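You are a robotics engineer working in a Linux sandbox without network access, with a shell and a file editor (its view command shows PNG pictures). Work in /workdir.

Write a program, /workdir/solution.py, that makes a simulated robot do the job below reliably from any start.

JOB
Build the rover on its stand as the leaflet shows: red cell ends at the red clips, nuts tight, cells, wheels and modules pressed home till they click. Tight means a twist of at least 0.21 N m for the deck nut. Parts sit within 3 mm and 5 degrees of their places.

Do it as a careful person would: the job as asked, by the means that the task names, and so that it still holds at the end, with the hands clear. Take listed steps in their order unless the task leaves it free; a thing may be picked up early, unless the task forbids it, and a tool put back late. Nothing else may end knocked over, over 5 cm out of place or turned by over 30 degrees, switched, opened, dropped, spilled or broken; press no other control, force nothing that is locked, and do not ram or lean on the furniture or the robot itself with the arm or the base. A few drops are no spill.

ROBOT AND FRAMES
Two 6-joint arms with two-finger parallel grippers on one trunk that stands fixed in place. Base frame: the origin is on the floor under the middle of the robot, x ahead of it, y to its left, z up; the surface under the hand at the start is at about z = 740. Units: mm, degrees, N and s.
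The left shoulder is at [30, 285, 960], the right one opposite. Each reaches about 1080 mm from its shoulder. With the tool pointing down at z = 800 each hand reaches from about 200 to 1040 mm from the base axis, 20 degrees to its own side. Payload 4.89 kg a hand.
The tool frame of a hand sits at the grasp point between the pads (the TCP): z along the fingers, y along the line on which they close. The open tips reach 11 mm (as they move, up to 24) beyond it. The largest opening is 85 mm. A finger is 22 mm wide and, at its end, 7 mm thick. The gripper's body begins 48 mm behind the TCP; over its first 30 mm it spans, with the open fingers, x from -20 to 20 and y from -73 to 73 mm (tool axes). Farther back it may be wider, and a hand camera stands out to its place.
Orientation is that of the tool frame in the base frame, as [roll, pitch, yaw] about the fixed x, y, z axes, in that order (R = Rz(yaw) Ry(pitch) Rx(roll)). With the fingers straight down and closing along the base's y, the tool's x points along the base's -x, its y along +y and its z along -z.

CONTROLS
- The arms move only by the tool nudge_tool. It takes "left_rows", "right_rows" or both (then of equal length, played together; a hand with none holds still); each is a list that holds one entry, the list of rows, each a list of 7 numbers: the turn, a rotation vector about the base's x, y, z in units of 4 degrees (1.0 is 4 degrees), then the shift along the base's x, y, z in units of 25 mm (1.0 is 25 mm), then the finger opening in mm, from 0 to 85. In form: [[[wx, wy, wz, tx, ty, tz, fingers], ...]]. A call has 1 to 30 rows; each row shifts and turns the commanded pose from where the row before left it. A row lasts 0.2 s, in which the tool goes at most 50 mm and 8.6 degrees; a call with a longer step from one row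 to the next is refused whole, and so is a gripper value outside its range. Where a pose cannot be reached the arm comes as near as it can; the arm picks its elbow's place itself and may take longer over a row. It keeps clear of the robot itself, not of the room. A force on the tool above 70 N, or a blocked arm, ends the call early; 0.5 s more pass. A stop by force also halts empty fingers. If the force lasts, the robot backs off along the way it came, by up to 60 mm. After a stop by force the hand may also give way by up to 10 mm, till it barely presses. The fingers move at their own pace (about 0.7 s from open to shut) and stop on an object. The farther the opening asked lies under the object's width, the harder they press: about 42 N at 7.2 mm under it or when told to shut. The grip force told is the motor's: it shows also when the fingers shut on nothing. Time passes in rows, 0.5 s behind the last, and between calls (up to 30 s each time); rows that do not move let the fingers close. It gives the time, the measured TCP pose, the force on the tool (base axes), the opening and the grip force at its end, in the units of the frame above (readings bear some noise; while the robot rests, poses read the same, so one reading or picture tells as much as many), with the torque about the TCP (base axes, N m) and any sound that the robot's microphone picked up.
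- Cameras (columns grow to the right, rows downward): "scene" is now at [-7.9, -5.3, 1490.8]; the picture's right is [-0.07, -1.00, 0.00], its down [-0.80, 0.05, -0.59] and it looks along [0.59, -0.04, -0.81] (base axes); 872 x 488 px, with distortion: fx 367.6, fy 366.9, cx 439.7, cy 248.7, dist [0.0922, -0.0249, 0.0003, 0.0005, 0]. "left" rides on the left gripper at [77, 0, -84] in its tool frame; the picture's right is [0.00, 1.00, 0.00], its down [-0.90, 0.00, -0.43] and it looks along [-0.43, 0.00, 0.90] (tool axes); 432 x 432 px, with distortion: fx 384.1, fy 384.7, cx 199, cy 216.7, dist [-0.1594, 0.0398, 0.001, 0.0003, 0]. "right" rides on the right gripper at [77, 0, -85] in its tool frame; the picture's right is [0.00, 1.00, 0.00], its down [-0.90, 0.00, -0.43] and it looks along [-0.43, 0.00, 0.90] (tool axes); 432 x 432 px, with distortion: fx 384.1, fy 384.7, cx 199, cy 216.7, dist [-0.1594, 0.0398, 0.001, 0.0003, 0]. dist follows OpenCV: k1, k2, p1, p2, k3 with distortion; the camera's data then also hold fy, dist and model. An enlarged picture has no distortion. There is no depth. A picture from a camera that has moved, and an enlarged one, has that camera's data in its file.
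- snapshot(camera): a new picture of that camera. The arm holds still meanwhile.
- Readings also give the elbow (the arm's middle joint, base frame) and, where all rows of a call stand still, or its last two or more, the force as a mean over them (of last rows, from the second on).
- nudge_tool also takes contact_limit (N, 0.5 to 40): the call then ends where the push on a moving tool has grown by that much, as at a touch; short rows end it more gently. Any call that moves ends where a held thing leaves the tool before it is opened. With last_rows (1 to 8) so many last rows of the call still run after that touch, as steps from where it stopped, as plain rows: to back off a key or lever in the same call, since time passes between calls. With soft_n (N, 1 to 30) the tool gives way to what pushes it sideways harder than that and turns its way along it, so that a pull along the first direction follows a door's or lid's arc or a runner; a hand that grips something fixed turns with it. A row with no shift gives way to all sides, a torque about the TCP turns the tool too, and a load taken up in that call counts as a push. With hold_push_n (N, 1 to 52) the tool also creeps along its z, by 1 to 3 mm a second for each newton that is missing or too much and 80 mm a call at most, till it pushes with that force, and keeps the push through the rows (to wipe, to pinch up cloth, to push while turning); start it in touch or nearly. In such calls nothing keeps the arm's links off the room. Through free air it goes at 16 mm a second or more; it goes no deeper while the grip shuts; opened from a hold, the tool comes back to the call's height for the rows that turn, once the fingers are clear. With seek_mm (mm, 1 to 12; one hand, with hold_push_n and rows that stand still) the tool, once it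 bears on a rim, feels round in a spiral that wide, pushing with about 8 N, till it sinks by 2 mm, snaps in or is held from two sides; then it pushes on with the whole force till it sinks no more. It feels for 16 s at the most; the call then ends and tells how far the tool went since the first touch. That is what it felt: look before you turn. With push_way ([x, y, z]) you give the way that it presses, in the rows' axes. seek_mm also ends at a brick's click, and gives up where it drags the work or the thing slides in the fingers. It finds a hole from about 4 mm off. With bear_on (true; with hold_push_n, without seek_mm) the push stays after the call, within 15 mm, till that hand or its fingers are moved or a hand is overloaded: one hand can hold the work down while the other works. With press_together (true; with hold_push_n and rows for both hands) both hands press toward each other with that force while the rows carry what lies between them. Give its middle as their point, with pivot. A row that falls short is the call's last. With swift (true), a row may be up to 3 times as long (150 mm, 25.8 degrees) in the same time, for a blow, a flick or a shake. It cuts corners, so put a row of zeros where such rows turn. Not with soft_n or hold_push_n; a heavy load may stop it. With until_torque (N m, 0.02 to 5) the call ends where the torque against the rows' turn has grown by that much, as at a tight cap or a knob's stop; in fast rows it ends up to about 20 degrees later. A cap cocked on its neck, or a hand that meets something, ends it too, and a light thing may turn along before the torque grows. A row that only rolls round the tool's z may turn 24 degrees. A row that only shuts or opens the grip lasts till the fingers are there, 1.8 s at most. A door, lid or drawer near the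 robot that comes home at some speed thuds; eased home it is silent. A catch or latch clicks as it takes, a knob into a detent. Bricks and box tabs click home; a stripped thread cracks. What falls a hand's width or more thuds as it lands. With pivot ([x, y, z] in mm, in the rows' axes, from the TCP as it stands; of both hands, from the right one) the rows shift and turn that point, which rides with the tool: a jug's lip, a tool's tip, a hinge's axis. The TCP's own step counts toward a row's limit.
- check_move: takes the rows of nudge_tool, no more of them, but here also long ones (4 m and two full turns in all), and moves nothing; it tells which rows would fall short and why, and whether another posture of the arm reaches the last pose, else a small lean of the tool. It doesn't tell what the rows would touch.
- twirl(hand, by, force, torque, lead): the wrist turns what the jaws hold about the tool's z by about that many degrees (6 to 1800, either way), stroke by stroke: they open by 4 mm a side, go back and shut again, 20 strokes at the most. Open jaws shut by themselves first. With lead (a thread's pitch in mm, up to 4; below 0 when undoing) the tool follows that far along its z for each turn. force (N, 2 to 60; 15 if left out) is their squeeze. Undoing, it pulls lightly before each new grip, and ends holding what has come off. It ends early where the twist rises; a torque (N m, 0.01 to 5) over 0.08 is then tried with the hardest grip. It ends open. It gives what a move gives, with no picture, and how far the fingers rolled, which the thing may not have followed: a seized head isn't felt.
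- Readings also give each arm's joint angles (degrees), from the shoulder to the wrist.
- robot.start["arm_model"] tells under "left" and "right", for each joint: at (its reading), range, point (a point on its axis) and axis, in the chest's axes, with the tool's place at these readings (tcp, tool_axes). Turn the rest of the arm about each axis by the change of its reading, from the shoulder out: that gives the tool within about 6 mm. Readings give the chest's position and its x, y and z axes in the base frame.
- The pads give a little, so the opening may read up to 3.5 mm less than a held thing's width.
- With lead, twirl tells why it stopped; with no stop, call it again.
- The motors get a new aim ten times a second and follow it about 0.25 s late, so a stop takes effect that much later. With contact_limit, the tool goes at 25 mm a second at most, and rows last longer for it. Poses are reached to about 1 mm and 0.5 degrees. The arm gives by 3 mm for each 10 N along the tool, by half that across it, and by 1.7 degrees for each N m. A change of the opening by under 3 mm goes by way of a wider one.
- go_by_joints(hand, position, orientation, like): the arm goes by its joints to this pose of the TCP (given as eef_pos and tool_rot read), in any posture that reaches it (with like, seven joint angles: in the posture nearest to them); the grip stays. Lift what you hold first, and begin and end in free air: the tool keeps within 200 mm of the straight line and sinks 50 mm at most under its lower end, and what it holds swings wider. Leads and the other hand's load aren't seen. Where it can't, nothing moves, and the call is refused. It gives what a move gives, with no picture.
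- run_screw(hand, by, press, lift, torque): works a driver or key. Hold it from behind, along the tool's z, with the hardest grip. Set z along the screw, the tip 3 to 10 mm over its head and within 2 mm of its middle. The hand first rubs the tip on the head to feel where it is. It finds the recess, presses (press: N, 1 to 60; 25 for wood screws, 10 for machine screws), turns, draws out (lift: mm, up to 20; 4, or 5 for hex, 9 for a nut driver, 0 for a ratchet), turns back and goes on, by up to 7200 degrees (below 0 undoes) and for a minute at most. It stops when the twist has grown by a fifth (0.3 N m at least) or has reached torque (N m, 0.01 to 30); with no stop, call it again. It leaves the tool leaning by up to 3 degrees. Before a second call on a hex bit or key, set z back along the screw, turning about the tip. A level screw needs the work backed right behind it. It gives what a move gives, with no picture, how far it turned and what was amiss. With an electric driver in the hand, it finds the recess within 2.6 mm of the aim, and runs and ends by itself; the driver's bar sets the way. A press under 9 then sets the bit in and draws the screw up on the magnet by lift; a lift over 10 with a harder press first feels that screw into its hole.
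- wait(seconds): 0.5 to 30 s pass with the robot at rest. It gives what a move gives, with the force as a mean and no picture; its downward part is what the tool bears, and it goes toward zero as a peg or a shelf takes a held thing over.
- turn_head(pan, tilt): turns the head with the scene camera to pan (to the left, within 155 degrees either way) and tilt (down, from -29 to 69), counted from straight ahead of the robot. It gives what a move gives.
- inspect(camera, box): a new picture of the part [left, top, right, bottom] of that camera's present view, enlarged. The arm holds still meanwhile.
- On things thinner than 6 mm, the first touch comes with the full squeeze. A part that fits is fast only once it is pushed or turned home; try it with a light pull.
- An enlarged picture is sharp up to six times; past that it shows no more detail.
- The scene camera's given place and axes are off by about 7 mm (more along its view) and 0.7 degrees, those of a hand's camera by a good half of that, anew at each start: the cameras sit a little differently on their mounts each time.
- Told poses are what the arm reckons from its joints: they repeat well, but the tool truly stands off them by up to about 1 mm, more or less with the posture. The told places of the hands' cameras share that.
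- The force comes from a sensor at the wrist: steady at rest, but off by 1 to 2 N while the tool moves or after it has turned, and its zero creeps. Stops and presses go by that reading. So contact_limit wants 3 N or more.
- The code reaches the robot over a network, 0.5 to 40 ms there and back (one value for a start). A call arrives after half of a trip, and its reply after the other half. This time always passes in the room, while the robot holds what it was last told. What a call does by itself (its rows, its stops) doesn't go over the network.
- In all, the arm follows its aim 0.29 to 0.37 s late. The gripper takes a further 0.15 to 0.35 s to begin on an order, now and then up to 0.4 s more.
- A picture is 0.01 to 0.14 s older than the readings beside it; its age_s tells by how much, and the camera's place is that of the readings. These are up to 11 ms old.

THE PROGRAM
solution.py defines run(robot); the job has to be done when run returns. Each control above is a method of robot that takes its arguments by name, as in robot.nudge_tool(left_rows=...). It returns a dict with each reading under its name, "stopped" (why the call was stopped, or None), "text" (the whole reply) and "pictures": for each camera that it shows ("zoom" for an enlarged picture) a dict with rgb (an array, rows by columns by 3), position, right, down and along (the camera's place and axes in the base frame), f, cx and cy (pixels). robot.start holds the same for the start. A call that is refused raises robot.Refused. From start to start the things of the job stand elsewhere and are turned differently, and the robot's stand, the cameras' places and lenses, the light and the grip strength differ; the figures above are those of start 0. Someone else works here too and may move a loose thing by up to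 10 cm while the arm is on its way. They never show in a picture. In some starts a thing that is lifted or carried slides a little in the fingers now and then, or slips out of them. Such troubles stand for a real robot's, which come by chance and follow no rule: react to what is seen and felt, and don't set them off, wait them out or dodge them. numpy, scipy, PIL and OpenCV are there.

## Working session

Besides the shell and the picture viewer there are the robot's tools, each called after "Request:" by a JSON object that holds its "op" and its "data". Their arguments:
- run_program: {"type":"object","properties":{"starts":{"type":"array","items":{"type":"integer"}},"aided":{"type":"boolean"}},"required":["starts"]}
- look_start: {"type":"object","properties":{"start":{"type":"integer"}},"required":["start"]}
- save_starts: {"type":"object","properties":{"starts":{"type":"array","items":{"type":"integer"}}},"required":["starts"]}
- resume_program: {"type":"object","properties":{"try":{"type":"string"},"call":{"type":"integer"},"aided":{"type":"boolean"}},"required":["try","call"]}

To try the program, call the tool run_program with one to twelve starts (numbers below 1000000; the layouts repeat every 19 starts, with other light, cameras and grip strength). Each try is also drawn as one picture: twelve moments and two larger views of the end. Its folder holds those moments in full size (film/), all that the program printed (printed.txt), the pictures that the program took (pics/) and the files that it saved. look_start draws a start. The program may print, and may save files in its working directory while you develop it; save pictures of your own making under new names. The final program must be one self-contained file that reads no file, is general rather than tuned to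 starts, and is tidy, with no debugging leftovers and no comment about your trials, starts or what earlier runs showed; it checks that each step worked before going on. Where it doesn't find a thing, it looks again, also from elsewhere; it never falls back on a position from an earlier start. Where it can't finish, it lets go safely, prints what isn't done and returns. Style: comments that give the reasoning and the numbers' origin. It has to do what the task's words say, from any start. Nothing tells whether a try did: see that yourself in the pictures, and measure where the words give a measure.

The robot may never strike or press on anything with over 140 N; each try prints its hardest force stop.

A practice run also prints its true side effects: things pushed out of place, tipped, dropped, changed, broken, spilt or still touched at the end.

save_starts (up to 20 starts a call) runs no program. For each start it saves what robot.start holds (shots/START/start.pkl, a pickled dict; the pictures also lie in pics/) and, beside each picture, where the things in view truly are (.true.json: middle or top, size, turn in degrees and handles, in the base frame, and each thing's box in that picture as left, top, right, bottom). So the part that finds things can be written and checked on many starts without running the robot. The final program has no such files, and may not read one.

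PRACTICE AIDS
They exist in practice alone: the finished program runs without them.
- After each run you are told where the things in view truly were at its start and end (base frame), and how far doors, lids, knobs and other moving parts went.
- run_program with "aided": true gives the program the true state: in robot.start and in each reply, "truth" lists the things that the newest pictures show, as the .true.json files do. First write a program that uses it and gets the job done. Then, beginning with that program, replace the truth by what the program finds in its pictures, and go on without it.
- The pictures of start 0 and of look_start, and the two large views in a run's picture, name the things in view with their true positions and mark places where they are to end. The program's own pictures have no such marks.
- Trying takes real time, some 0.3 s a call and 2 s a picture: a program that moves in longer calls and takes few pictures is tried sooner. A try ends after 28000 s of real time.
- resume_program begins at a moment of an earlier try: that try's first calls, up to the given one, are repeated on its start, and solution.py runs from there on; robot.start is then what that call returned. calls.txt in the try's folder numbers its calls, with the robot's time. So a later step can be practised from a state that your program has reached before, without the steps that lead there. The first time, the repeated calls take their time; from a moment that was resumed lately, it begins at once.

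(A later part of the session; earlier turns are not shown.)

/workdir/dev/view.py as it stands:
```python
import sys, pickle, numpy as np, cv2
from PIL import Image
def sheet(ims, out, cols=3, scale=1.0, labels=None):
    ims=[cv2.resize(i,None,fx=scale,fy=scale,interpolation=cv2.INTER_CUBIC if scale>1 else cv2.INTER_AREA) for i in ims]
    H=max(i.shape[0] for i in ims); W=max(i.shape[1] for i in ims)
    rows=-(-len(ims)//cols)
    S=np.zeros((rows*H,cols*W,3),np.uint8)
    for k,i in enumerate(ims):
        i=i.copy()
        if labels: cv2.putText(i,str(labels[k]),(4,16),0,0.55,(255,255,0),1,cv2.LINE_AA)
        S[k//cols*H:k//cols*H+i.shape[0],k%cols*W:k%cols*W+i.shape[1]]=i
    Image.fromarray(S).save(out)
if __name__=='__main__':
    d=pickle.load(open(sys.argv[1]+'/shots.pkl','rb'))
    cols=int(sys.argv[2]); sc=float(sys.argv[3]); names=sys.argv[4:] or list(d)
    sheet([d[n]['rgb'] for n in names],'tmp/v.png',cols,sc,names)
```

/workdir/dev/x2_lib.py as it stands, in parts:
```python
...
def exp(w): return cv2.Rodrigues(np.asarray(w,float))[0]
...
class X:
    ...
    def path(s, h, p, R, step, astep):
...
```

View /workdir/tmp/v.png

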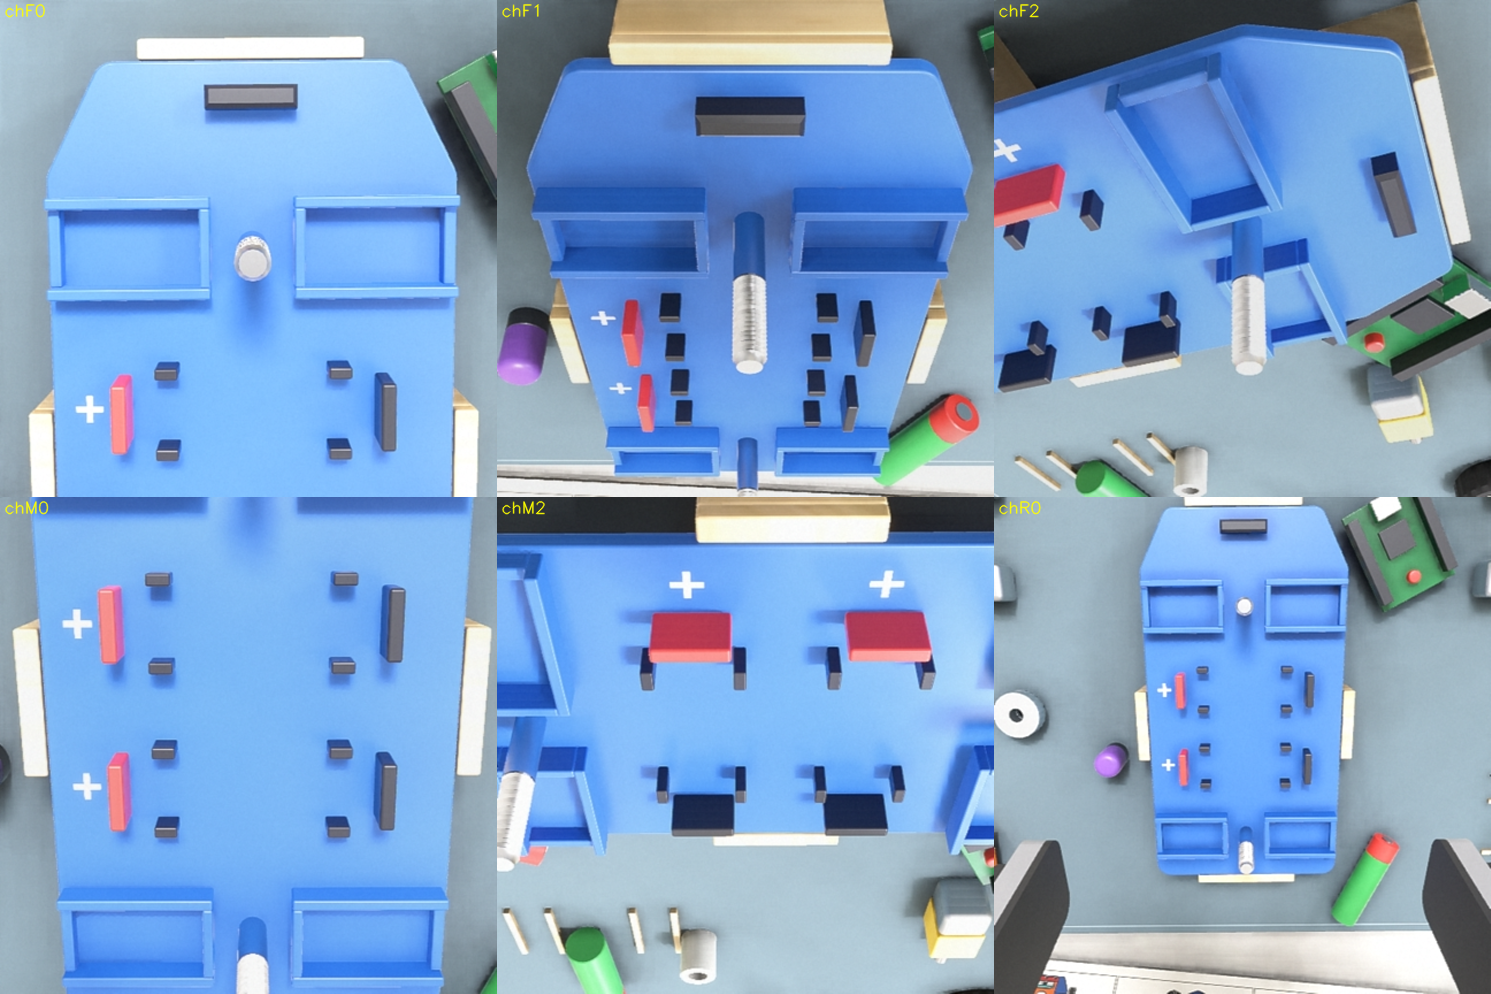

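```bash
cd /workdir && cat > dev/tri.py <<'EOF'
import pickle, numpy as np
np.set_printoptions(precision=1, suppress=True, linewidth=160)
def ray(p,u,v):
    d=p['along']+p['right']*(u-p['cx'])/p['f']+p['down']*(v-p['cy'])/p['f']; return p['position'],d/np.linalg.norm(d)
def tri(d,obs,sc):
    A=np.zeros((3,3));b=np.zeros(3)
    for n,(u,v) in obs.items():
        o,r=ray(d[n],u/sc,v/sc); M=np.eye(3)-np.outer(r,r); A+=M; b+=M@o
    return np.linalg.solve(A,b)
def onz(p,u,v,z,sc):
    o,r=ray(p,u/sc,v/sc); return o+r*(z-o[2])/r[2]
if __name__=='__main__':
    d=pickle.load(open('runs/006_start8/shots.pkl','rb')); C=np.array([595,100,0])
    print('stud',tri(d,dict(chF0=(253,262),chF1=(252,367),chF2=(255,367),chR0=(250,109)),1.15)-C)
    print('clip',tri(d,dict(chF0=(119,379),chM0=(108,93),chR0=(185,180),chM2=(155,160)),1.15)-C)
    pl=tri(d,dict(chF0=(90,409),chF1=(106,318),chM0=(78,127),chM2=(189,87),chR0=(170,194)),1.15); print('plus',pl-C)
    print('plus2',tri(d,dict(chF1=(123,388),chM0=(88,289),chM2=(390,87),chR0=(174,268)),1.15)-C)
    print('hdr top',tri(d,dict(chF0=(251,97),chF1=(253,126),chF2=(398,201)),1.15)-C)
    print('post top',tri(d,dict(chF0=(167,374),chM0=(158,83),chM2=(150,184),chF1=(173,319)),1.15)-C)
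    z=pl[2]
    for n,u,v,dz in [('chF0',103,61,0),('chF0',400,61,0),('chF0',50,180,0),('chF0',456,180,0),('chR0',163,377,0),('chR0',341,377,0),('chF0',46,200,9),('chF0',208,200,9),('chF0',48,298,9),('chF0',208,298,9),('chF0',62,210,9),('chF0',200,290,9),('chF0',137,38,0),('chF0',363,57,0),('chM0',14,130,0),('chM0',48,278,0),('chR0',205,378,0),('chR0',300,385,0),('chM0',167,337,10),('chM0',392,93,13)]:
        print(n,u,v,onz(d[n],u,v,z+dz,1.15)-C)
EOF
python3 dev/tri.py
```

```text
stud [-75.7   0.8 825.6]
clip [-24.1 -35.4 787.4]
plus [-17.9 -45.8 773. ]
plus2 [ -4.9 -44.3 796.3]
hdr top [-114.1    0.7  785.9]
post top [-19.4 -23.2 779. ]
chF0 103 61 [-125.7  -40.   773. ]
chF0 400 61 [-125.4   42.1  773. ]
chF0 50 180 [-93.1 -55.5 773. ]
chF0 456 180 [-92.6  58.2 773. ]
chR0 163 377 [ 89.9 -56.3 773. ]
chR0 341 377 [ 90.4  58.7 773. ]
chF0 46 200 [-87.7 -54.4 782. ]
chF0 208 200 [-87.5 -10.8 782. ]
chF0 48 298 [-61.1 -54.7 782. ]
chF0 208 298 [-60.9 -11.1 782. ]
chF0 62 210 [-85.  -50.2 782. ]
chF0 200 290 [-63.1 -13.3 782. ]
chF0 137 38 [-131.9  -30.5  773. ]
chF0 363 57 [-126.5   31.8  773. ]
chM0 14 130 [-28.9 -63.5 773. ]
chM0 48 278 [ 13.  -57.1 773. ]
chR0 205 378 [ 90.8 -29.1 773. ]
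chR0 300 385 [ 96.1  32.4 773. ]
chM0 167 337 [ 27.  -22.6 783. ]
chM0 392 93 [-39.8  36.1 786. ]
```

```bash
cd /workdir && mkdir -p src && cat > src/00_head.py <<'EOF'
"""Build the rover on its stand, step by step as the leaflet shows.

Every part is modelled as a few boxes and cylinders.  The same models serve to find a part in a
picture, to measure how it sits in the fingers, to choose a grasp that hits nothing and to check
that it is home.  Lengths are in mm, angles in degrees, forces in N; poses are 4 x 4 matrices.
"""
import itertools

import cv2
import numpy as np
from scipy.spatial.transform import Rotation


# ---------------------------------------------------------------------------------- geometry

EX, EY, EZ = np.eye(3)


def unit(v):
    return v / np.maximum(np.linalg.norm(v, axis=-1, keepdims=True), 1e-12)


def turn(vector):
    """The rotation matrix of a rotation vector in degrees."""
    return cv2.Rodrigues(np.radians(np.asarray(vector, float)))[0]


def turn_vector(rotation):
    return Rotation.from_matrix(rotation).as_rotvec(degrees=True)


def angle_between(a, b):
    return float(np.degrees(np.arctan2(np.linalg.norm(np.cross(a, b)), np.dot(a, b))))


def swing(a, b):
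    """The shortest rotation that takes direction a to direction b."""
    return turn(unit(np.cross(a, b)) * angle_between(a, b))


def frame(place=(0, 0, 0), rotation=np.eye(3)):
    pose = np.eye(4)
    pose[:3, :3], pose[:3, 3] = rotation, place
    return pose


def inverse(pose):
    return frame(-pose[:3, :3].T @ pose[:3, 3], pose[:3, :3].T)


def apply(pose, points):
    return np.asarray(points, float) @ pose[:3, :3].T + pose[:3, 3]


def shifted(pose, shift):
    return frame(pose[:3, 3] + shift, pose[:3, :3])


def twisted(pose, twist):
    """The pose turned about its own origin and shifted; twist = (turn, shift) in its own axes."""
    return pose @ frame(twist[3:], turn(twist[:3]))


def twist_between(a, b):
    step = inverse(a) @ b
    return np.r_[turn_vector(step[:3, :3]), step[:3, 3]]


def ramp(x, low, high):
    """0 at low, 1 at high, straight in between (high may be the smaller one)."""
    return np.clip((x - low) / (high - low), 0, 1)


# Paints.  METAL mirrors its surroundings and a HOLE shows what lies behind, so neither has a
# colour of its own; HAND marks the gripper, which only hides things.
(BLUE, RED, ORANGE, YELLOW, GREEN, TEAL, PURPLE, BLACK, WHITE, WOOD,
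 METAL, HOLE, HAND, NOTHING) = range(14)


class Solid:
    """A union of painted boxes and cylinders (a cylinder's axis is its own z)."""

    def __init__(self, poses, halves, rounds, paints):
        self.poses, self.halves = np.array(poses, float), np.array(halves, float)
        self.rounds, self.paints = np.array(rounds, bool), np.array(paints, int)

    def __add__(self, other):
        return Solid(*(np.concatenate([a, b]) for a, b in zip(self.columns(), other.columns())))

    def __radd__(self, zero):
        return self

    def __len__(self):
        return len(self.paints)

    def columns(self):
        return self.poses, self.halves, self.rounds, self.paints

    def at(self, pose):
        return Solid(pose @ self.poses, self.halves, self.rounds, self.paints)

    def only(self, keep):
        return Solid(*(column[keep] for column in self.columns()))

    def distances(self, points):
        """Signed distance of each point (columns) from each piece (rows)."""
        local = (points[None] - self.poses[:, None, :3, 3]) @ self.poses[:, :3, :3]
        out = np.abs(local) - self.halves[:, None]
        r = self.rounds
        out[r, :, 0] = np.hypot(local[r, :, 0], local[r, :, 1]) - self.halves[r, :1]
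        out[r, :, 1] = -1e3
        return np.linalg.norm(np.maximum(out, 0), axis=2) + np.minimum(out.max(2), 0)

    def near(self, point, reach):
        return self.only(self.distances(np.array([point], float))[:, 0] < reach)

    def cast(self, eye, rays):
        """For each unit ray from the eye: how far it gets, and the piece it hits (-1: none)."""
        axes = self.poses[:, :3, :3].astype(np.float32)
        start = (eye - self.poses[:, None, :3, 3]).astype(np.float32) @ axes
        way = rays.astype(np.float32) @ axes
        way[np.abs(way) < 1e-7] = 1e-7
        middle, half = -start / way, self.halves[:, None].astype(np.float32) / np.abs(way)
        r = self.rounds
        s, w = start[r, :, :2], way[r, :, :2]
        square = (w * w).sum(2)
        miss = (s[..., 0] * w[..., 1] - s[..., 1] * w[..., 0]) ** 2 / square
        chord = (self.halves[r, :1] ** 2 - miss) / square
        middle[r, :, :2] = (-(s * w).sum(2) / square)[..., None]
        half[r, :, :2] = (np.sign(chord) * np.sqrt(np.abs(chord)))[..., None]
        enter, leave = (middle - half).max(2), (middle + half).min(2)
        enter[(enter >= leave) | (enter < 0)] = np.inf
        depth = enter.min(0)
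        return depth, np.where(np.isfinite(depth), enter.argmin(0), -1)

    def edges(self, eye, gap):
        """Points a gap apart on all edges and outlines, their tangents and their pieces."""
        found = []
        for k, (pose, half, is_round, _) in enumerate(zip(*self.columns())):
            lines = []
            if is_round:
                angles = np.linspace(0, 2 * np.pi, max(12, int(2 * np.pi * half[0] / gap)), False)
                ring = np.stack([np.cos(angles), np.sin(angles), 0 * angles], 1)
                view = apply(inverse(pose), eye)
                for end in (-1, 1) if half[2] > 0.2 else (1,):
                    found.append((pose, k, ring * half[0] + EZ * end * half[2], np.cross(EZ, ring)))
                if np.hypot(*view[:2]) > half[0]:
                    for side in (-1, 1):
                        a = np.arctan2(view[1], view[0]) + side * np.arccos(half[0] / np.hypot(*view[:2]))
                        lines.append((2, half[0] * np.array([np.cos(a), np.sin(a), 0])))
            else:
                for axis, signs in itertools.product(range(3), ((1, 1), (1, -1), (-1, 1), (-1, -1))):
                    lines.append((axis, half * np.insert(signs, axis, 0)))
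            for axis, middle in lines:
                length = 2 * half[axis] - 1.4           # corners are rounded, so stay off them
                if length > 0:
                    count = int(length / gap) + 1
                    along = (np.arange(count) + 0.5 - count / 2) * length / count
                    way = np.tile(np.eye(3)[axis], (count, 1))
                    found.append((pose, k, middle + along[:, None] * way, way))
        return (np.concatenate([apply(pose, p) for pose, _, p, _ in found]),
                np.concatenate([t @ pose[:3, :3].T for pose, _, _, t in found]),
                np.concatenate([np.full(len(p), k) for _, k, p, _ in found]))

    def skin(self, gap):
        """Points about a gap apart all over the surface."""
        found = []
        for pose, half, is_round, _ in zip(*self.columns()):
            grid = np.stack(np.meshgrid(*(np.linspace(-1, 1, int(2 * h / gap) + 2) for h in half)), -1)
            grid = grid[np.abs(grid).max(-1) == 1]
            if is_round:
                grid[:, :2] = unit(grid[:, :2]) * np.abs(grid[:, :2]).max(1, keepdims=True)
            found.append(apply(pose, grid * half))
        points = np.concatenate(found)
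        return points[self.distances(points).min(0) > -0.5]


def box(x, y, z, paint):
    """A box from its three ranges; a single number stands for a range about zero."""
    low, high = np.array([(-r, r) if np.isscalar(r) else sorted(r) for r in (x, y, z)], float).T
    return Solid([frame((low + high) / 2)], [(high - low) / 2], [False], [paint])


def rod(start, end, radius, paint):
    start, end = np.array(start, float), np.array(end, float)
    way = unit(end - start)
    rotation = swing(EZ, way if way[2] >= 0 else -way)
    return Solid([frame((start + end) / 2, rotation)],
                 [(radius, radius, np.linalg.norm(end - start) / 2)], [True], [paint])


def post(z, radius, paint, x=0, y=0):
    return rod((x, y, z[0]), (x, y, z[1]), radius, paint)
EOF
cat > src/20_vision.py <<'EOF'


# ------------------------------------------------------------------------------------ vision

MAT_COLOUR = np.array([0.80, 0.92, 1.0])        # the mat's slate blue in neutral light
# Hue, its tolerance and the saturation from which each coloured paint counts.  Sheen pales
# a paint to about half of its saturation; the mat's stays under 0.35.
HUES = {BLUE: (218, 16, 0.40), RED: (358, 12, 0.38), ORANGE: (25, 9, 0.45), YELLOW: (52, 11, 0.40),
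        GREEN: (135, 22, 0.28), TEAL: (179, 12, 0.40), PURPLE: (274, 22, 0.28), WOOD: (39, 10, 0.18)}


class View:
    """An undistorted picture with its camera, white-balanced and scaled by the mat's brightness."""

    def __init__(self, picture, mount=np.eye(4), gains=np.ones(3), hands=None):
        axes = np.array([picture['right'], picture['down'], picture['along']]).T
        self.told = frame(picture['position'], Rotation.from_matrix(axes).as_matrix())
        self.pose = self.told @ mount
        self.f, self.centre = picture['f'], np.array([picture['cx'], picture['cy']])
        self.raw, self.hands = picture['rgb'], hands
        self.size = np.array(self.raw.shape[1::-1])
        self.balance(gains)

    def balance(self, gains):
        self.image = cv2.GaussianBlur(self.raw.astype(np.float32), (0, 0), 0.7) * np.float32(gains / 255)
        self.hsv = cv2.cvtColor(self.image, cv2.COLOR_RGB2HSV)
        self.maps = {}
        hue, saturation, value = self.hsv.transpose(2, 0, 1)
        mat = (np.abs(hue - 203) < 25) & (saturation > 0.1) & (saturation < 0.33) & (value > 0.25)
        self.level = float(np.percentile(value[mat], 60)) if mat.mean() > 0.04 else 0.52

    @property
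    def eye(self):
        return self.pose[:3, 3]

    def project(self, points):
        local = apply(inverse(self.pose), points)
        return local[..., :2] / np.maximum(local[..., 2:], 1) * self.f + self.centre

    def rays(self, pixels):
        plane = (np.asarray(pixels, float) - self.centre) / self.f
        return unit(np.concatenate([plane, np.ones_like(plane[..., :1])], -1)) @ self.pose[:3, :3].T

    def on_level(self, pixels, z):
        rays = self.rays(pixels)
        return self.eye + rays * ((z - self.eye[2]) / np.minimum(rays[..., 2:], -1e-3))

    def inside(self, pixels, margin=0):
        return ((pixels >= margin) & (pixels <= self.size - 1 - margin)).all(-1)

    def scale(self, point):
        """Pixels per mm at that point."""
        return self.f / max(apply(inverse(self.pose), point)[2], 1)

    def likeness(self, paint):
        """For each pixel, from 0 to 1, how well it passes for that paint."""
        if paint not in self.maps:
            hue, saturation, value = self.hsv.transpose(2, 0, 1)
            bright = value / self.level
            if paint in HUES:
                middle, tolerance, pale = HUES[paint]
                off = np.abs((hue - middle + 180) % 360 - 180)
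                like = (ramp(off, 1.7 * tolerance, tolerance) * ramp(saturation, pale - 0.08, pale + 0.06)
                        * ramp(bright, 0.15, 0.3))
            elif paint == BLACK:
                chroma = saturation * bright
                like = ramp(bright, 0.95, 0.6) * np.maximum(ramp(chroma, 0.2, 0.1), ramp(bright, 0.5, 0.3))
            elif paint == WHITE:
                warm = np.abs(hue - 203) > 45                   # the mat is always bluish
                like = ramp(bright, 0.7, 1.0) * ramp(saturation, np.where(warm, 0.26, 0.17), np.where(warm, 0.16, 0.09))
            else:
                like = np.full_like(hue, 0.6)
            self.maps[paint] = like.astype(np.float32)
        return self.maps[paint]


def sample(image, pixels):
    pixels = pixels.astype(np.float32)
    return cv2.remap(image, pixels[..., 0], pixels[..., 1], cv2.INTER_LINEAR, borderMode=cv2.BORDER_REPLICATE)


class Outline:
    """The colour borders that a solid should show in a view, and where the picture has them.

    shift is how far (pixels, along normals) each border really lies from where it is expected,
    weight how clear it is, and slope the change of shift per mm that its point moves.
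    """

    def __init__(self, view, solid, reach, others=None):
        scale = view.scale(solid.poses[:, :3, 3].mean(0))
        points, tangents, pieces = solid.edges(view.eye, max(1.0, 4 / scale))
        pixels = view.project(points)
        along = unit(view.project(points + 0.1 * tangents) - pixels)
        normals = np.stack([-along[:, 1], along[:, 0]], 1)
        keep = view.inside(pixels, 3)
        scene = sum(s for s in (solid, others, view.hands) if s is not None)
        distance = np.linalg.norm(points - view.eye, axis=1)
        keep[keep] = scene.cast(view.eye, view.rays(pixels[keep]))[0] > distance[keep] - 0.6
        points, pixels, normals, along, pieces = (a[keep] for a in (points, pixels, normals, along, pieces))
        hits = [scene.cast(view.eye, view.rays(pixels + side * 0.3 * scale * normals))[1] for side in (-1, 1)]
        paints = [np.where(hit < 0, NOTHING, scene.paints[hit]) for hit in hits]
        keep = (((hits[0] == pieces) | (hits[1] == pieces)) & (paints[0] != paints[1])
                & (np.minimum(*paints) < METAL))
        if view.hands is not None:                      # stay well off the fingers' outline
            for side in (-1, 1):
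                beside = view.rays(pixels + side * (1.0 * scale + 2) * normals)
                keep &= view.hands.cast(view.eye, beside)[1] < 0
        self.points, self.pixels, self.normals, self.pieces = (a[keep] for a in (points, pixels, normals, pieces))
        self.paints, self.scale = [p[keep] for p in paints], scale
        self.slope = np.stack([((view.project(self.points + 0.1 * axis) - self.pixels) * self.normals).sum(1) / 0.1
                               for axis in np.eye(3)], 1)
        self.shift = self.weight = np.zeros(0)
        if keep.any():
            self.search(view, along[keep], max(2.5, reach * scale))

    def search(self, view, along, reach):
        side = 3                                        # the colours are read this many pixels off
        steps = np.arange(-int(reach) - side - 1, int(reach) + side + 2)
        line = self.pixels[:, None] + steps[None, :, None] * self.normals[:, None]
        colours = sum(sample(view.image, line + k * along[:, None]) for k in (-1.3, 0, 1.3)) / 3
        strength = np.linalg.norm(np.gradient(colours, axis=1), axis=2) / view.level
        fits = np.ones_like(strength)
        for paint in np.unique(self.paints):
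            if paint < METAL:
                like = sample(view.likeness(paint), line)
                for sign, paints in zip((-1, 1), self.paints):
                    own, across = np.roll(like, -sign * side, 1), np.roll(like, sign * side, 1)
                    fits[paints == paint] *= ((0.08 + 0.92 * own) * (1 - 0.6 * across))[paints == paint]
        peak = (strength >= np.roll(strength, 1, 1)) & (strength > np.roll(strength, -1, 1)) & (np.abs(steps) <= reach)
        clear = peak * np.sqrt(fits) * strength / (strength + 0.06)
        best = (clear * np.exp(-0.7 * (steps / reach) ** 2)).argmax(1).clip(1, len(steps) - 2)
        rows = np.arange(len(best))
        before, top, after = (strength[rows, best + k] for k in (-1, 0, 1))
        self.shift = steps[best] + np.clip(0.5 * (after - before) / np.maximum(2 * top - before - after, 1e-6), -1, 1)
        self.weight = clear[rows, best] * view.inside(self.pixels + self.shift[:, None] * self.normals, 2)

    def equations(self, pose, reach):
        """Weighted rows of "a twist of that pose moves each border to where it is seen"."""
        local, slope = apply(inverse(pose), self.points), self.slope @ pose[:3, :3]
        jacobian = np.hstack([np.radians(np.cross(local, slope)), slope])
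        # Single borders are good to about 0.3 pixels or 0.1 mm, but neighbours err alike.
        error = 3 * np.hypot(0.3, 0.1 * self.scale)
        weight = self.weight / np.sqrt(1 + (self.shift / max(0.6, 0.4 * reach * self.scale)) ** 2) / error
        return jacobian * weight[:, None], self.shift * weight

    def agreement(self):
        """How much of the expected outline is there, from 0 to about 0.8."""
        return self.weight * np.exp(-0.5 * (self.shift / np.hypot(0.9, 0.3 * self.scale)) ** 2)


def fit(views, solid, pose, spread, reaches=(4, 2.5, 1.5, 1, 0.7), others=None):
    """Move a solid from a guessed pose onto its outline in the views; give the pose and the match.

    spread is how far the guess may be off (turns, then shifts, in the pose's own axes) or a
    6 x 6 matrix that takes a twist to its size in such units.
    """
    guess, stiffness = pose, np.diag(1 / np.array(spread, float)) if np.ndim(spread) == 1 else spread
    for reach in reaches:
        outlines = [Outline(view, solid.at(pose), reach, others) for view in views]
        rows = [o.equations(pose, reach) for o in outlines] + [(stiffness, stiffness @ twist_between(pose, guess))]
        pose = twisted(pose, np.linalg.lstsq(*(np.concatenate(r) for r in zip(*rows)), rcond=None)[0])
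    seen = np.concatenate([Outline(view, solid.at(pose), reaches[-1], others).agreement() for view in views])
    return pose, float(seen.sum() / (len(seen) + 5))
EOF
cat > dev/load.py <<'EOF'
import glob, pickle, sys, time, json
sys.path.insert(0,'/workdir/dev')
for f in sorted(glob.glob('/workdir/src/*.py')): exec(compile(open(f).read(), f, 'exec'))
from view import sheet
np.set_printoptions(precision=2, suppress=True, linewidth=170)
def overlay(view, solid, others=None, k=2, reach=1.0, alledges=False):
    im = cv2.resize(view.raw, None, fx=k, fy=k, interpolation=cv2.INTER_CUBIC)
    def dot(p,c): cv2.circle(im, tuple(int(round(x*16)) for x in (p+.5)*k-.5), 14, c, -1, cv2.LINE_AA, 4)
    if alledges:
        P,_,_ = solid.edges(view.eye, 3/view.scale(solid.poses[0,:3,3])); px = view.project(P)
        vis = solid.cast(view.eye, view.rays(px))[0] > np.linalg.norm(P-view.eye,axis=1)-.6
        for p in px[vis]: dot(p,(255,255,0))
        return im
    o = Outline(view, solid, reach, others)
    for p,a in zip(o.pixels,o.agreement()): dot(p, (0,255,0) if a>.3 else (255,0,255))
    return im
def fmt(T): return f"{T[:3,3]} r{turn_vector(T[:3,:3])}"
EOF
cat > dev/dims.py <<'EOF'
exec(open('/workdir/dev/load.py').read())
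def calibrate(views, solid, pose, reaches=(6,5,4,3,2,1.5,1,.7), fixed=None):
    mount=np.eye(4)
    for reach in reaches:
        A=[np.diag(1/np.array([5,5,5,50,50,50,1,1,1,5,5,5.]))]; b=[np.zeros(12)]
        for v in views:
            v.pose=v.told@mount; o=Outline(v,solid.at(pose),reach)
            J,r=o.equations(pose,reach); K,_=o.equations(v.pose,reach)
            A.append(np.hstack([J,-K])); b.append(r)
        x=np.linalg.lstsq(np.vstack(A),np.concatenate(b),rcond=None)[0]
        pose=twisted(pose,x[:6]); mount=twisted(mount,x[6:])
    for v in views: v.pose=v.told@mount
    return pose,mount
def dims(views, solid, pose, reaches=(2,1.5,1,1,.7), perview=0.0):
    S=Solid(*[c.copy() for c in solid.columns()]); M=len(S); V=len(views)
    for reach in reaches:
        A=[np.diag(np.r_[np.full(6*M,1/6.),np.full(3*V,1/max(perview,1e-3))])]; b=[np.zeros(6*M+3*V)]
        for vi,v in enumerate(views):
            W=S.at(pose); o=Outline(v,W,reach); J,r=o.equations(pose,reach)
            if not len(r): continue
            g=J[:,3:]; P=apply(inverse(pose),o.points); rows=np.zeros((len(r),6*M+3*V)); rows[:,6*M+3*vi:6*M+3*vi+3]=-g@pose[:3,:3].T
            for i,k in enumerate(o.pieces):
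                T=S.poses[k]; l=apply(inverse(T),P[i])/S.halves[k]; gl=g[i]@T[:3,:3]
                if S.rounds[k]:
                    rows[i,6*k:6*k+6]=[gl[0],gl[1],gl[0]*l[0]+gl[1]*l[1],0,gl[2]*(l[2]<-.999),gl[2]*(l[2]>.999)]
                else:
                    rows[i,6*k:6*k+6]=[gl[a]*(l[a]*s>.999) for a in range(3) for s in (-1,1)]
            A.append(rows); b.append(r)
        A=np.vstack(A); x=np.linalg.lstsq(A,np.concatenate(b),rcond=None)[0]; sd=np.sqrt(np.diag(np.linalg.inv(A.T@A)))
        for vi,v in enumerate(views): v.pose=shifted(v.pose,x[6*M+3*vi:6*M+3*vi+3])
        for k in range(M):
            d=x[6*k:6*k+6].copy()
            if S.rounds[k]:
                if S.halves[k][2]<.2: d[4]=d[5]=0
                S.poses[k]=S.poses[k]@frame([d[0],d[1],(d[4]+d[5])/2]); S.halves[k]+=[d[2],d[2],(d[5]-d[4])/2]
            else:
                S.poses[k]=S.poses[k]@frame((d[0::2]+d[1::2])/2); S.halves[k]=np.maximum(S.halves[k]+(d[1::2]-d[0::2])/2,.01)
    names='BLUE RED ORANGE YELLOW GREEN TEAL PURPLE BLACK WHITE WOOD METAL HOLE'.split()
    for k in range(M):
        c=S.poses[k][:3,3]; h=S.halves[k]; q=['?' if s>1 else '' for s in sd[6*k:6*k+6]]
        if S.rounds[k]:
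            a=S.poses[k][:3,2]*h[2]; print(k,names[S.paints[k]],'rod',(c-a).round(1),q[4],(c+a).round(1),q[5],'r',round(h[0],2),q[2])
        else: print(k,names[S.paints[k]],'box',*[f'({c[a]-h[a]:.1f}{q[2*a]},{c[a]+h[a]:.1f}{q[2*a+1]})' for a in range(3)])
    return S
EOF
cat > tmp/t1.py <<'EOF'
exec(open('/workdir/dev/dims.py').read())
d=pickle.load(open('runs/006_start8/shots.pkl','rb'))
names=[n for n in d if n[:2]=='ch']
V={n:View(d[n]) for n in names}
ch=box((-75,85),55,(-5,0),BLUE)+box((-115,-75),38,(-5,0),BLUE)+box((-104,-98),12,(0,7),BLACK)
for s in (-1,1):
    ch+=post((0,25),4,BLUE,65*s)+post((25,48),4,WHITE,65*s)
    ch+=box((20*s-9,20*s+9),(-36,-33),(0,12),RED)+box((20*s-9,20*s+9),(33,36),(0,12),BLACK)
    for a in (-1,1):
        for b in (-1,1): ch+=box((20*s+a*9,20*s+a*12),(b*20,b*26),(0,8),BLACK)
T=frame([595,100,778])
sheet([overlay(V[n],ch.at(T),alledges=True,k=1) for n in ['chF0','chF1','chF2','chM0','chM2','chR0','chR1','chR2','chR5']],'tmp/v.png',3,1.15)
EOF
python3 tmp/t1.py
```

```text
(no output)
```

View /workdir/tmp/v.png

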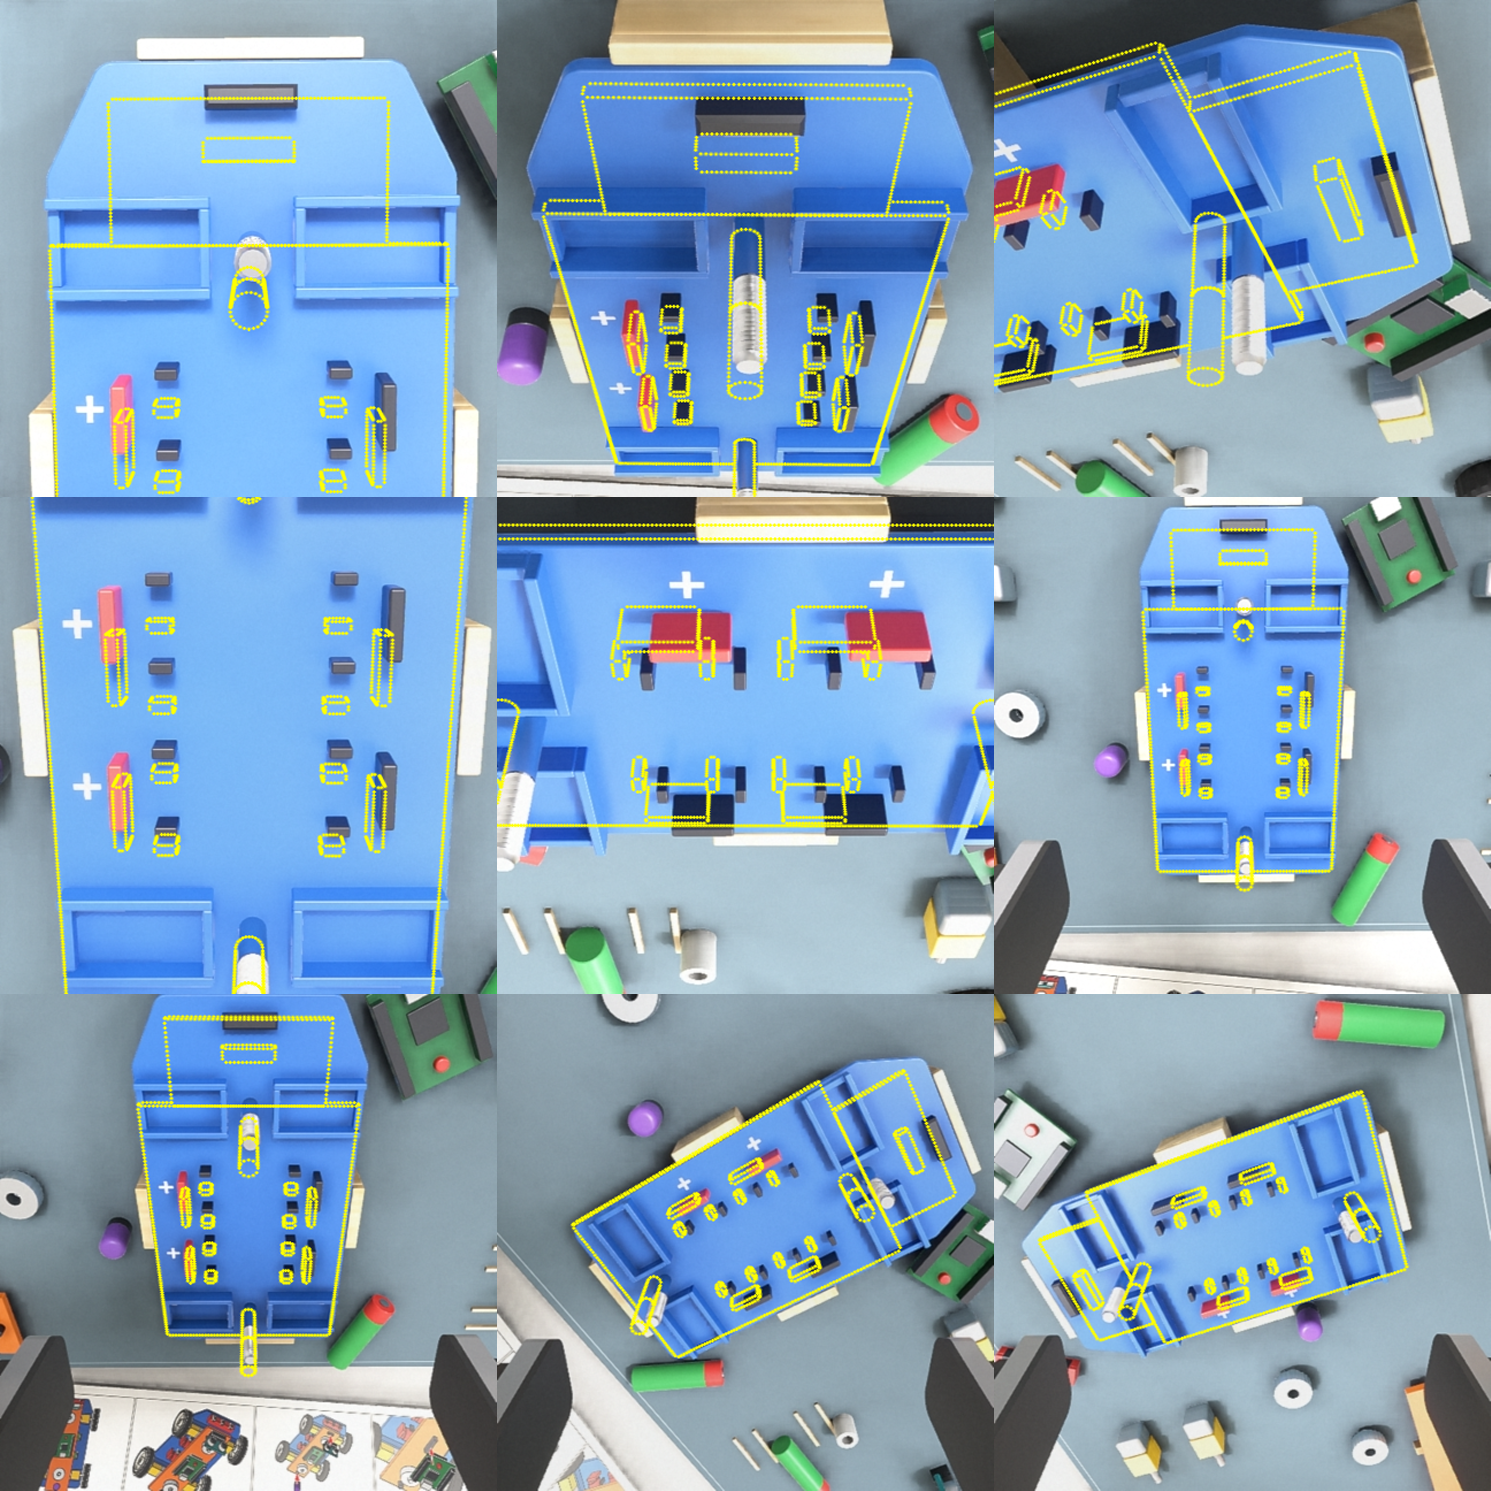

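```bash
cd /workdir && cat > tmp/t1.py <<'EOF'
exec(open('/workdir/dev/dims.py').read())
d=pickle.load(open('runs/006_start8/shots.pkl','rb'))
names=[n for n in d if n[:2]=='ch']+['side0','front0']
V={n:View(d[n]) for n in names}
ch=box((-80,94),55,(-5,0),BLUE)+box((-115,-80),38,(-5,0),BLUE)+box((-108,-102),12,(0,7),BLACK)
for s in (-1,1):
    ch+=post((0,25),4,BLUE,66*s)+post((25,46),4,WHITE,66*s)
    ch+=box((20*s-9,20*s+9),(-36,-33),(0,12),RED)+box((20*s-9,20*s+9),(33,36),(0,12),BLACK)
    for a in (-1,1):
        for b in (-1,1): ch+=box((20*s+a*9,20*s+a*12),(b*20,b*26),(0,8),BLACK)
T=frame([586,100,778]); vs=list(V.values())
t=time.time()
for it in range(3):
    T,mount=calibrate(vs,ch,T,reaches=(4,3,2,1.5,1)); print(fmt(T),fmt(mount),time.time()-t)
    import io,contextlib
    with contextlib.redirect_stdout(io.StringIO() if it<2 else sys.stdout): ch=dims(vs,ch,T,reaches=(3,2,1.5,1) if it==0 else (1.5,1,1),perview=.4)
for n,v in V.items(): print(n, v.pose[:3,3]-(v.told@mount)[:3,3],end='; ')
pickle.dump((T,mount,ch.columns()),open('tmp/ch.pkl','wb'))
sheet([overlay(V[n],ch.at(T),k=1) for n in ['chF0','chF1','chF2','chM0','chM2','chR0']],'tmp/v.png',3,1.15)
EOF
python3 tmp/t1.py
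```

```text
[585.79 100.6  780.54] r[-0.13 -0.26  0.1 ] [-0.47  0.17  2.2 ] r[0.02 0.03 0.05] 4.260293483734131
[585.76 100.65 780.7 ] r[ 0.03 -0.17 -0.01] [-0.72 -0.19  1.96] r[-0.05  0.08  0.2 ] 10.527668714523315
[585.78 100.71 780.84] r[ 0.07 -0.07 -0.  ] [-0.77 -0.21  1.89] r[-0.06  0.09  0.21] 15.713177680969238
0 BLUE box (-81.3,95.1) (-55.3,54.9) (-4.8,-0.6)
1 BLUE box (-115.1,-80.5) (-40.7,40.2) (-4.8,0.5)
2 BLACK box (-108.2,-102.3) (-12.3,11.7) (0.0,6.1)
3 BLUE rod [-66.1  -0.3  -0. ] ? [-66.1  -0.3  20.6]  r 3.99 
4 WHITE rod [-66.1  -0.3  20.6]  [-66.1  -0.3  42.8]  r 4.02 
5 RED box (-30.7,-13.2) (-37.2,-33.6) (0.1,12.6)
6 BLACK box (-30.7,-13.3) (33.1,36.7) (0.0,12.4)
7 BLACK box (-34.3,-31.5) (-26.2,-20.4) (0.1,8.6)
8 BLACK box (-34.3,-31.5) (19.9,25.7) (-0.1,8.5)
9 BLACK box (-12.4,-9.7) (-26.2,-20.4) (-0.0,8.6)
10 BLACK box (-12.5,-9.7) (19.9,25.7) (-0.0,8.5)
11 BLUE rod [66.1 -0.1 -0. ] ? [66.1 -0.1 20.4]  r 3.88 
12 WHITE rod [66.1 -0.2 20.5]  [66.1 -0.2 42.9]  r 3.99 
13 RED box (13.3,30.9) (-37.2,-33.6) (0.2,12.7)
14 BLACK box (13.2,30.8) (33.2,36.7) (-0.1,12.3)
15 BLACK box (9.8,12.6) (-26.1,-20.4) (0.1,8.5)
16 BLACK box (9.8,12.6) (20.0,25.7) (-0.2,8.4)
17 BLACK box (31.6,34.4) (-26.1,-20.4) (0.0,8.5)
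18 BLACK box (31.6,34.4) (20.0,25.7) (-0.1,8.5)
chR0 [0.21 0.06 0.15]; chR1 [ 0.29 -0.05 -0.13]; chR2 [-0.06 -0.22 -0.18]; chR3 [-0.11  0.08  0.34]; chR4 [0.07 0.06 0.22]; chR5 [-0.04 -0.07  0.29]; chF0 [-0.24 -0.    0.12]; chF1 [-0.11 -0.05 -0.28]; chF2 [-0.2   0.   -0.31]; chF3 [-0.11  0.01  0.13]; chM0 [-0.03  0.05  0.1 ]; chM1 [ 0.16 -0.14 -0.05]; chM2 [ 0.07  0.33 -0.4 ]; side0 [0.02 0.16 0.52]; front0 [ 0.09 -0.22 -0.53]; 
```

View /workdir/tmp/v.png

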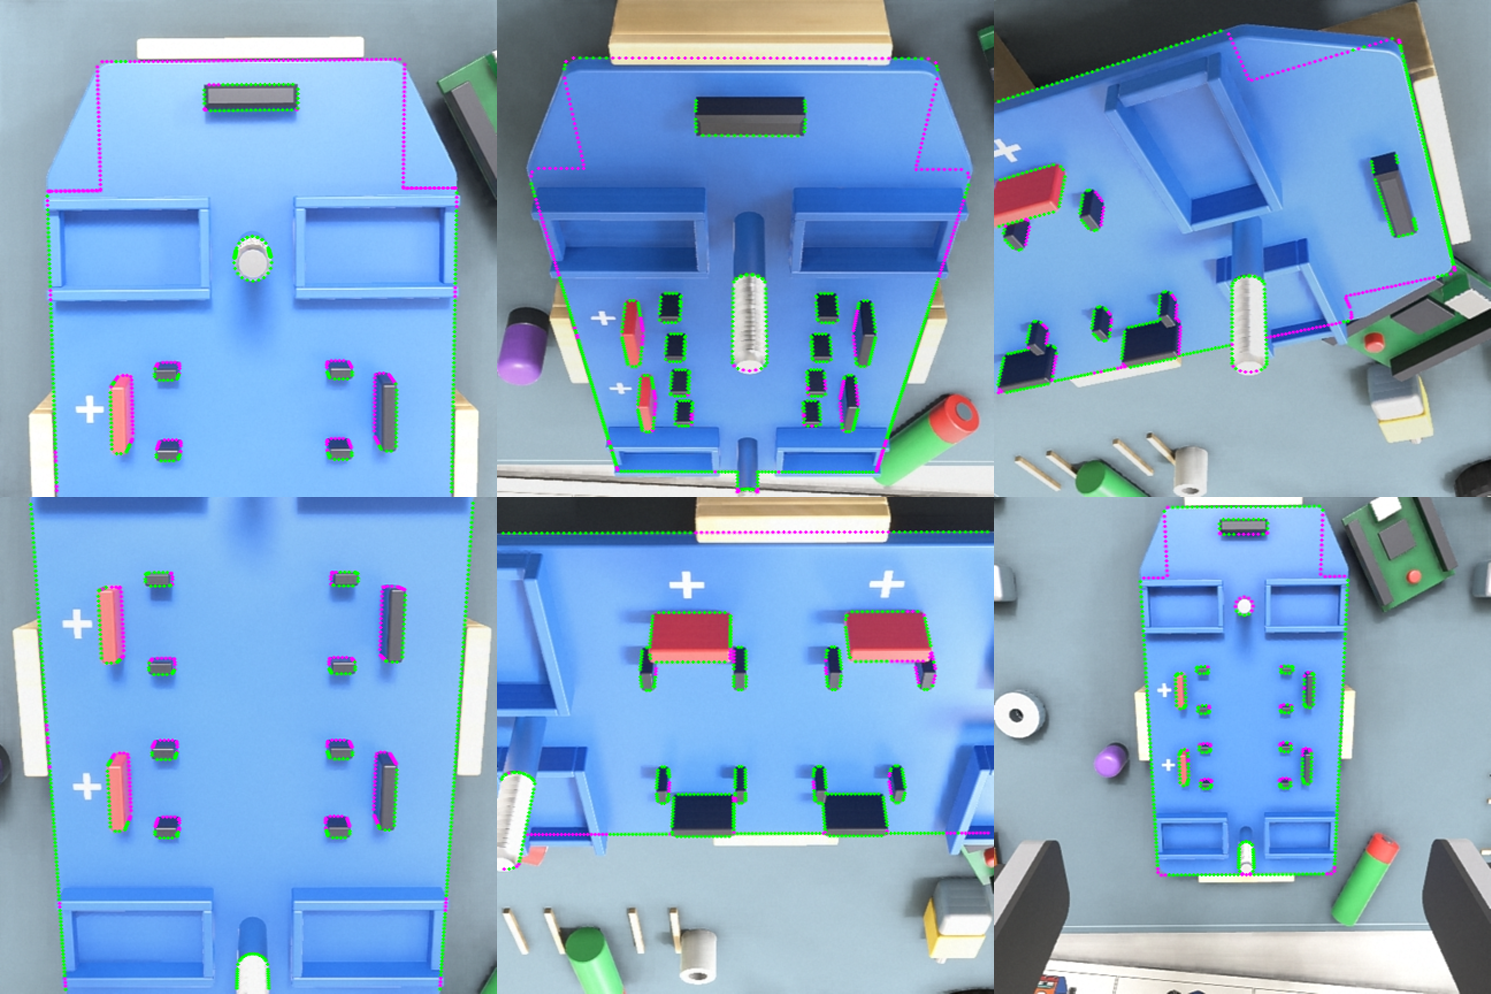

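```bash
cd /workdir && cat > src/10_models.py <<'EOF'


# ------------------------------------------------------------------------------------ the kit
# All sizes were measured on the kit itself.  The rover's frame has its origin on top of the
# chassis plate, midway between the studs, with x to the rear and y to the left.  A part's own
# frame has the rover's axes once it is fitted.

PLATE_Z = 31            # top of the chassis plate over the mat
STUD_X, CELL_X = 66, 22
POCKET_Y = 32


def chassis_model():
    model = (box((-84, 95), 55, (-5, 0), BLUE) + box((-115, -84), 39.5, (-5, 0), BLUE)
             + box((-108.2, -102.2), 12, (0, 6.3), BLACK))
    for a, b in itertools.product((-1, 1), (-1, 1)):
        if a > 0:                                       # the nose's slanted sides
            model += box(17, (0, -b * 13), (-5, 0), BLUE).at(frame((-99.3, b * 47.4, 0), turn(EZ * b * 26)))
        model += box((a * CELL_X - 8.8, a * CELL_X + 8.8), (b * 33.4, b * 37), (0, 12.5), RED if b < 0 else BLACK)
        pocket = box(10.4, (-21.2, -18.4), (0, 5), BLUE) + box(10.4, (18.4, 21.2), (0, 5), BLUE)
        for c in (-1, 1):
            model += box((a * CELL_X + c * 9.6, a * CELL_X + c * 12.4), (b * 20.1, b * 25.9), (0, 8.5), BLACK)
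            pocket += box((c * 10.4, c * 13.2), 21.2, (0, 7), BLUE)
        model += pocket.at(frame((a * STUD_X, b * POCKET_Y, 0)))
    for x in (-STUD_X, STUD_X):
        model += post((0, 20.5), 4, BLUE, x) + post((20.5, 43), 4, WHITE, x)
    return model


CHASSIS = chassis_model()
STAND = (box((-120.5, 100.5), 30, (-PLATE_Z, -5), WOOD) + box((-20, 20), 60.5, (-PLATE_Z, -5), WOOD)
         + box((-120.5, -115.5), 30, (-5, -1), WOOD) + box((95.5, 100.5), 30, (-5, -1), WOOD)
         + box((-20, 20), (55.5, 60.5), (-5, -1), WOOD) + box((-20, 20), (-60.5, -55.5), (-5, -1), WOOD))
EOF
cat > tmp/t2.py <<'EOF'
exec(open('/workdir/dev/dims.py').read())
d=pickle.load(open('runs/006_start8/shots.pkl','rb'))
names=[n for n in d if n[:2]=='ch']+['side0','front0']
V={n:View(d[n]) for n in names}; vs=list(V.values())
T,mR=calibrate(vs,CHASSIS,frame([586,100.5,781]),reaches=(2,1.5,1,.7)); print(fmt(T),fmt(mR))
d5=pickle.load(open('runs/005_start8/shots.pkl','rb'))
VL=[View(d5[f'chL{i}']) for i in range(6)]
TL,mL=calibrate(VL,CHASSIS,frame([586,100.5,781]),reaches=(5,4,3,2,1.5,1,.7)); print(fmt(TL),fmt(mL))
pickle.dump((T,mR,mL),open('tmp/cal8.pkl','wb'))
for n in V:
    Tn,sc=fit([V[n]],CHASSIS,T,[.01,.01,.01,3,3,3],(1,.7)); V[n].pose=shifted(V[n].pose,T[:3,3]-Tn[:3,3])
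sheet([overlay(V[n],(CHASSIS+STAND).at(T),k=2,alledges=True) for n in ['chF0','chF2','chF1','side0']],'tmp/v.png',2,0.9)
EOF
python3 tmp/t2.py
```

```text
[585.77 100.58 780.74] r[0.06 0.03 0.01] [-0.67 -0.62  2.04] r[-0.15  0.08  0.22]
[585.17 100.4  783.36] r[ 0.1   0.08 -0.03] [  1.71   5.47 -17.02] r[0.05 0.11 0.18]
```

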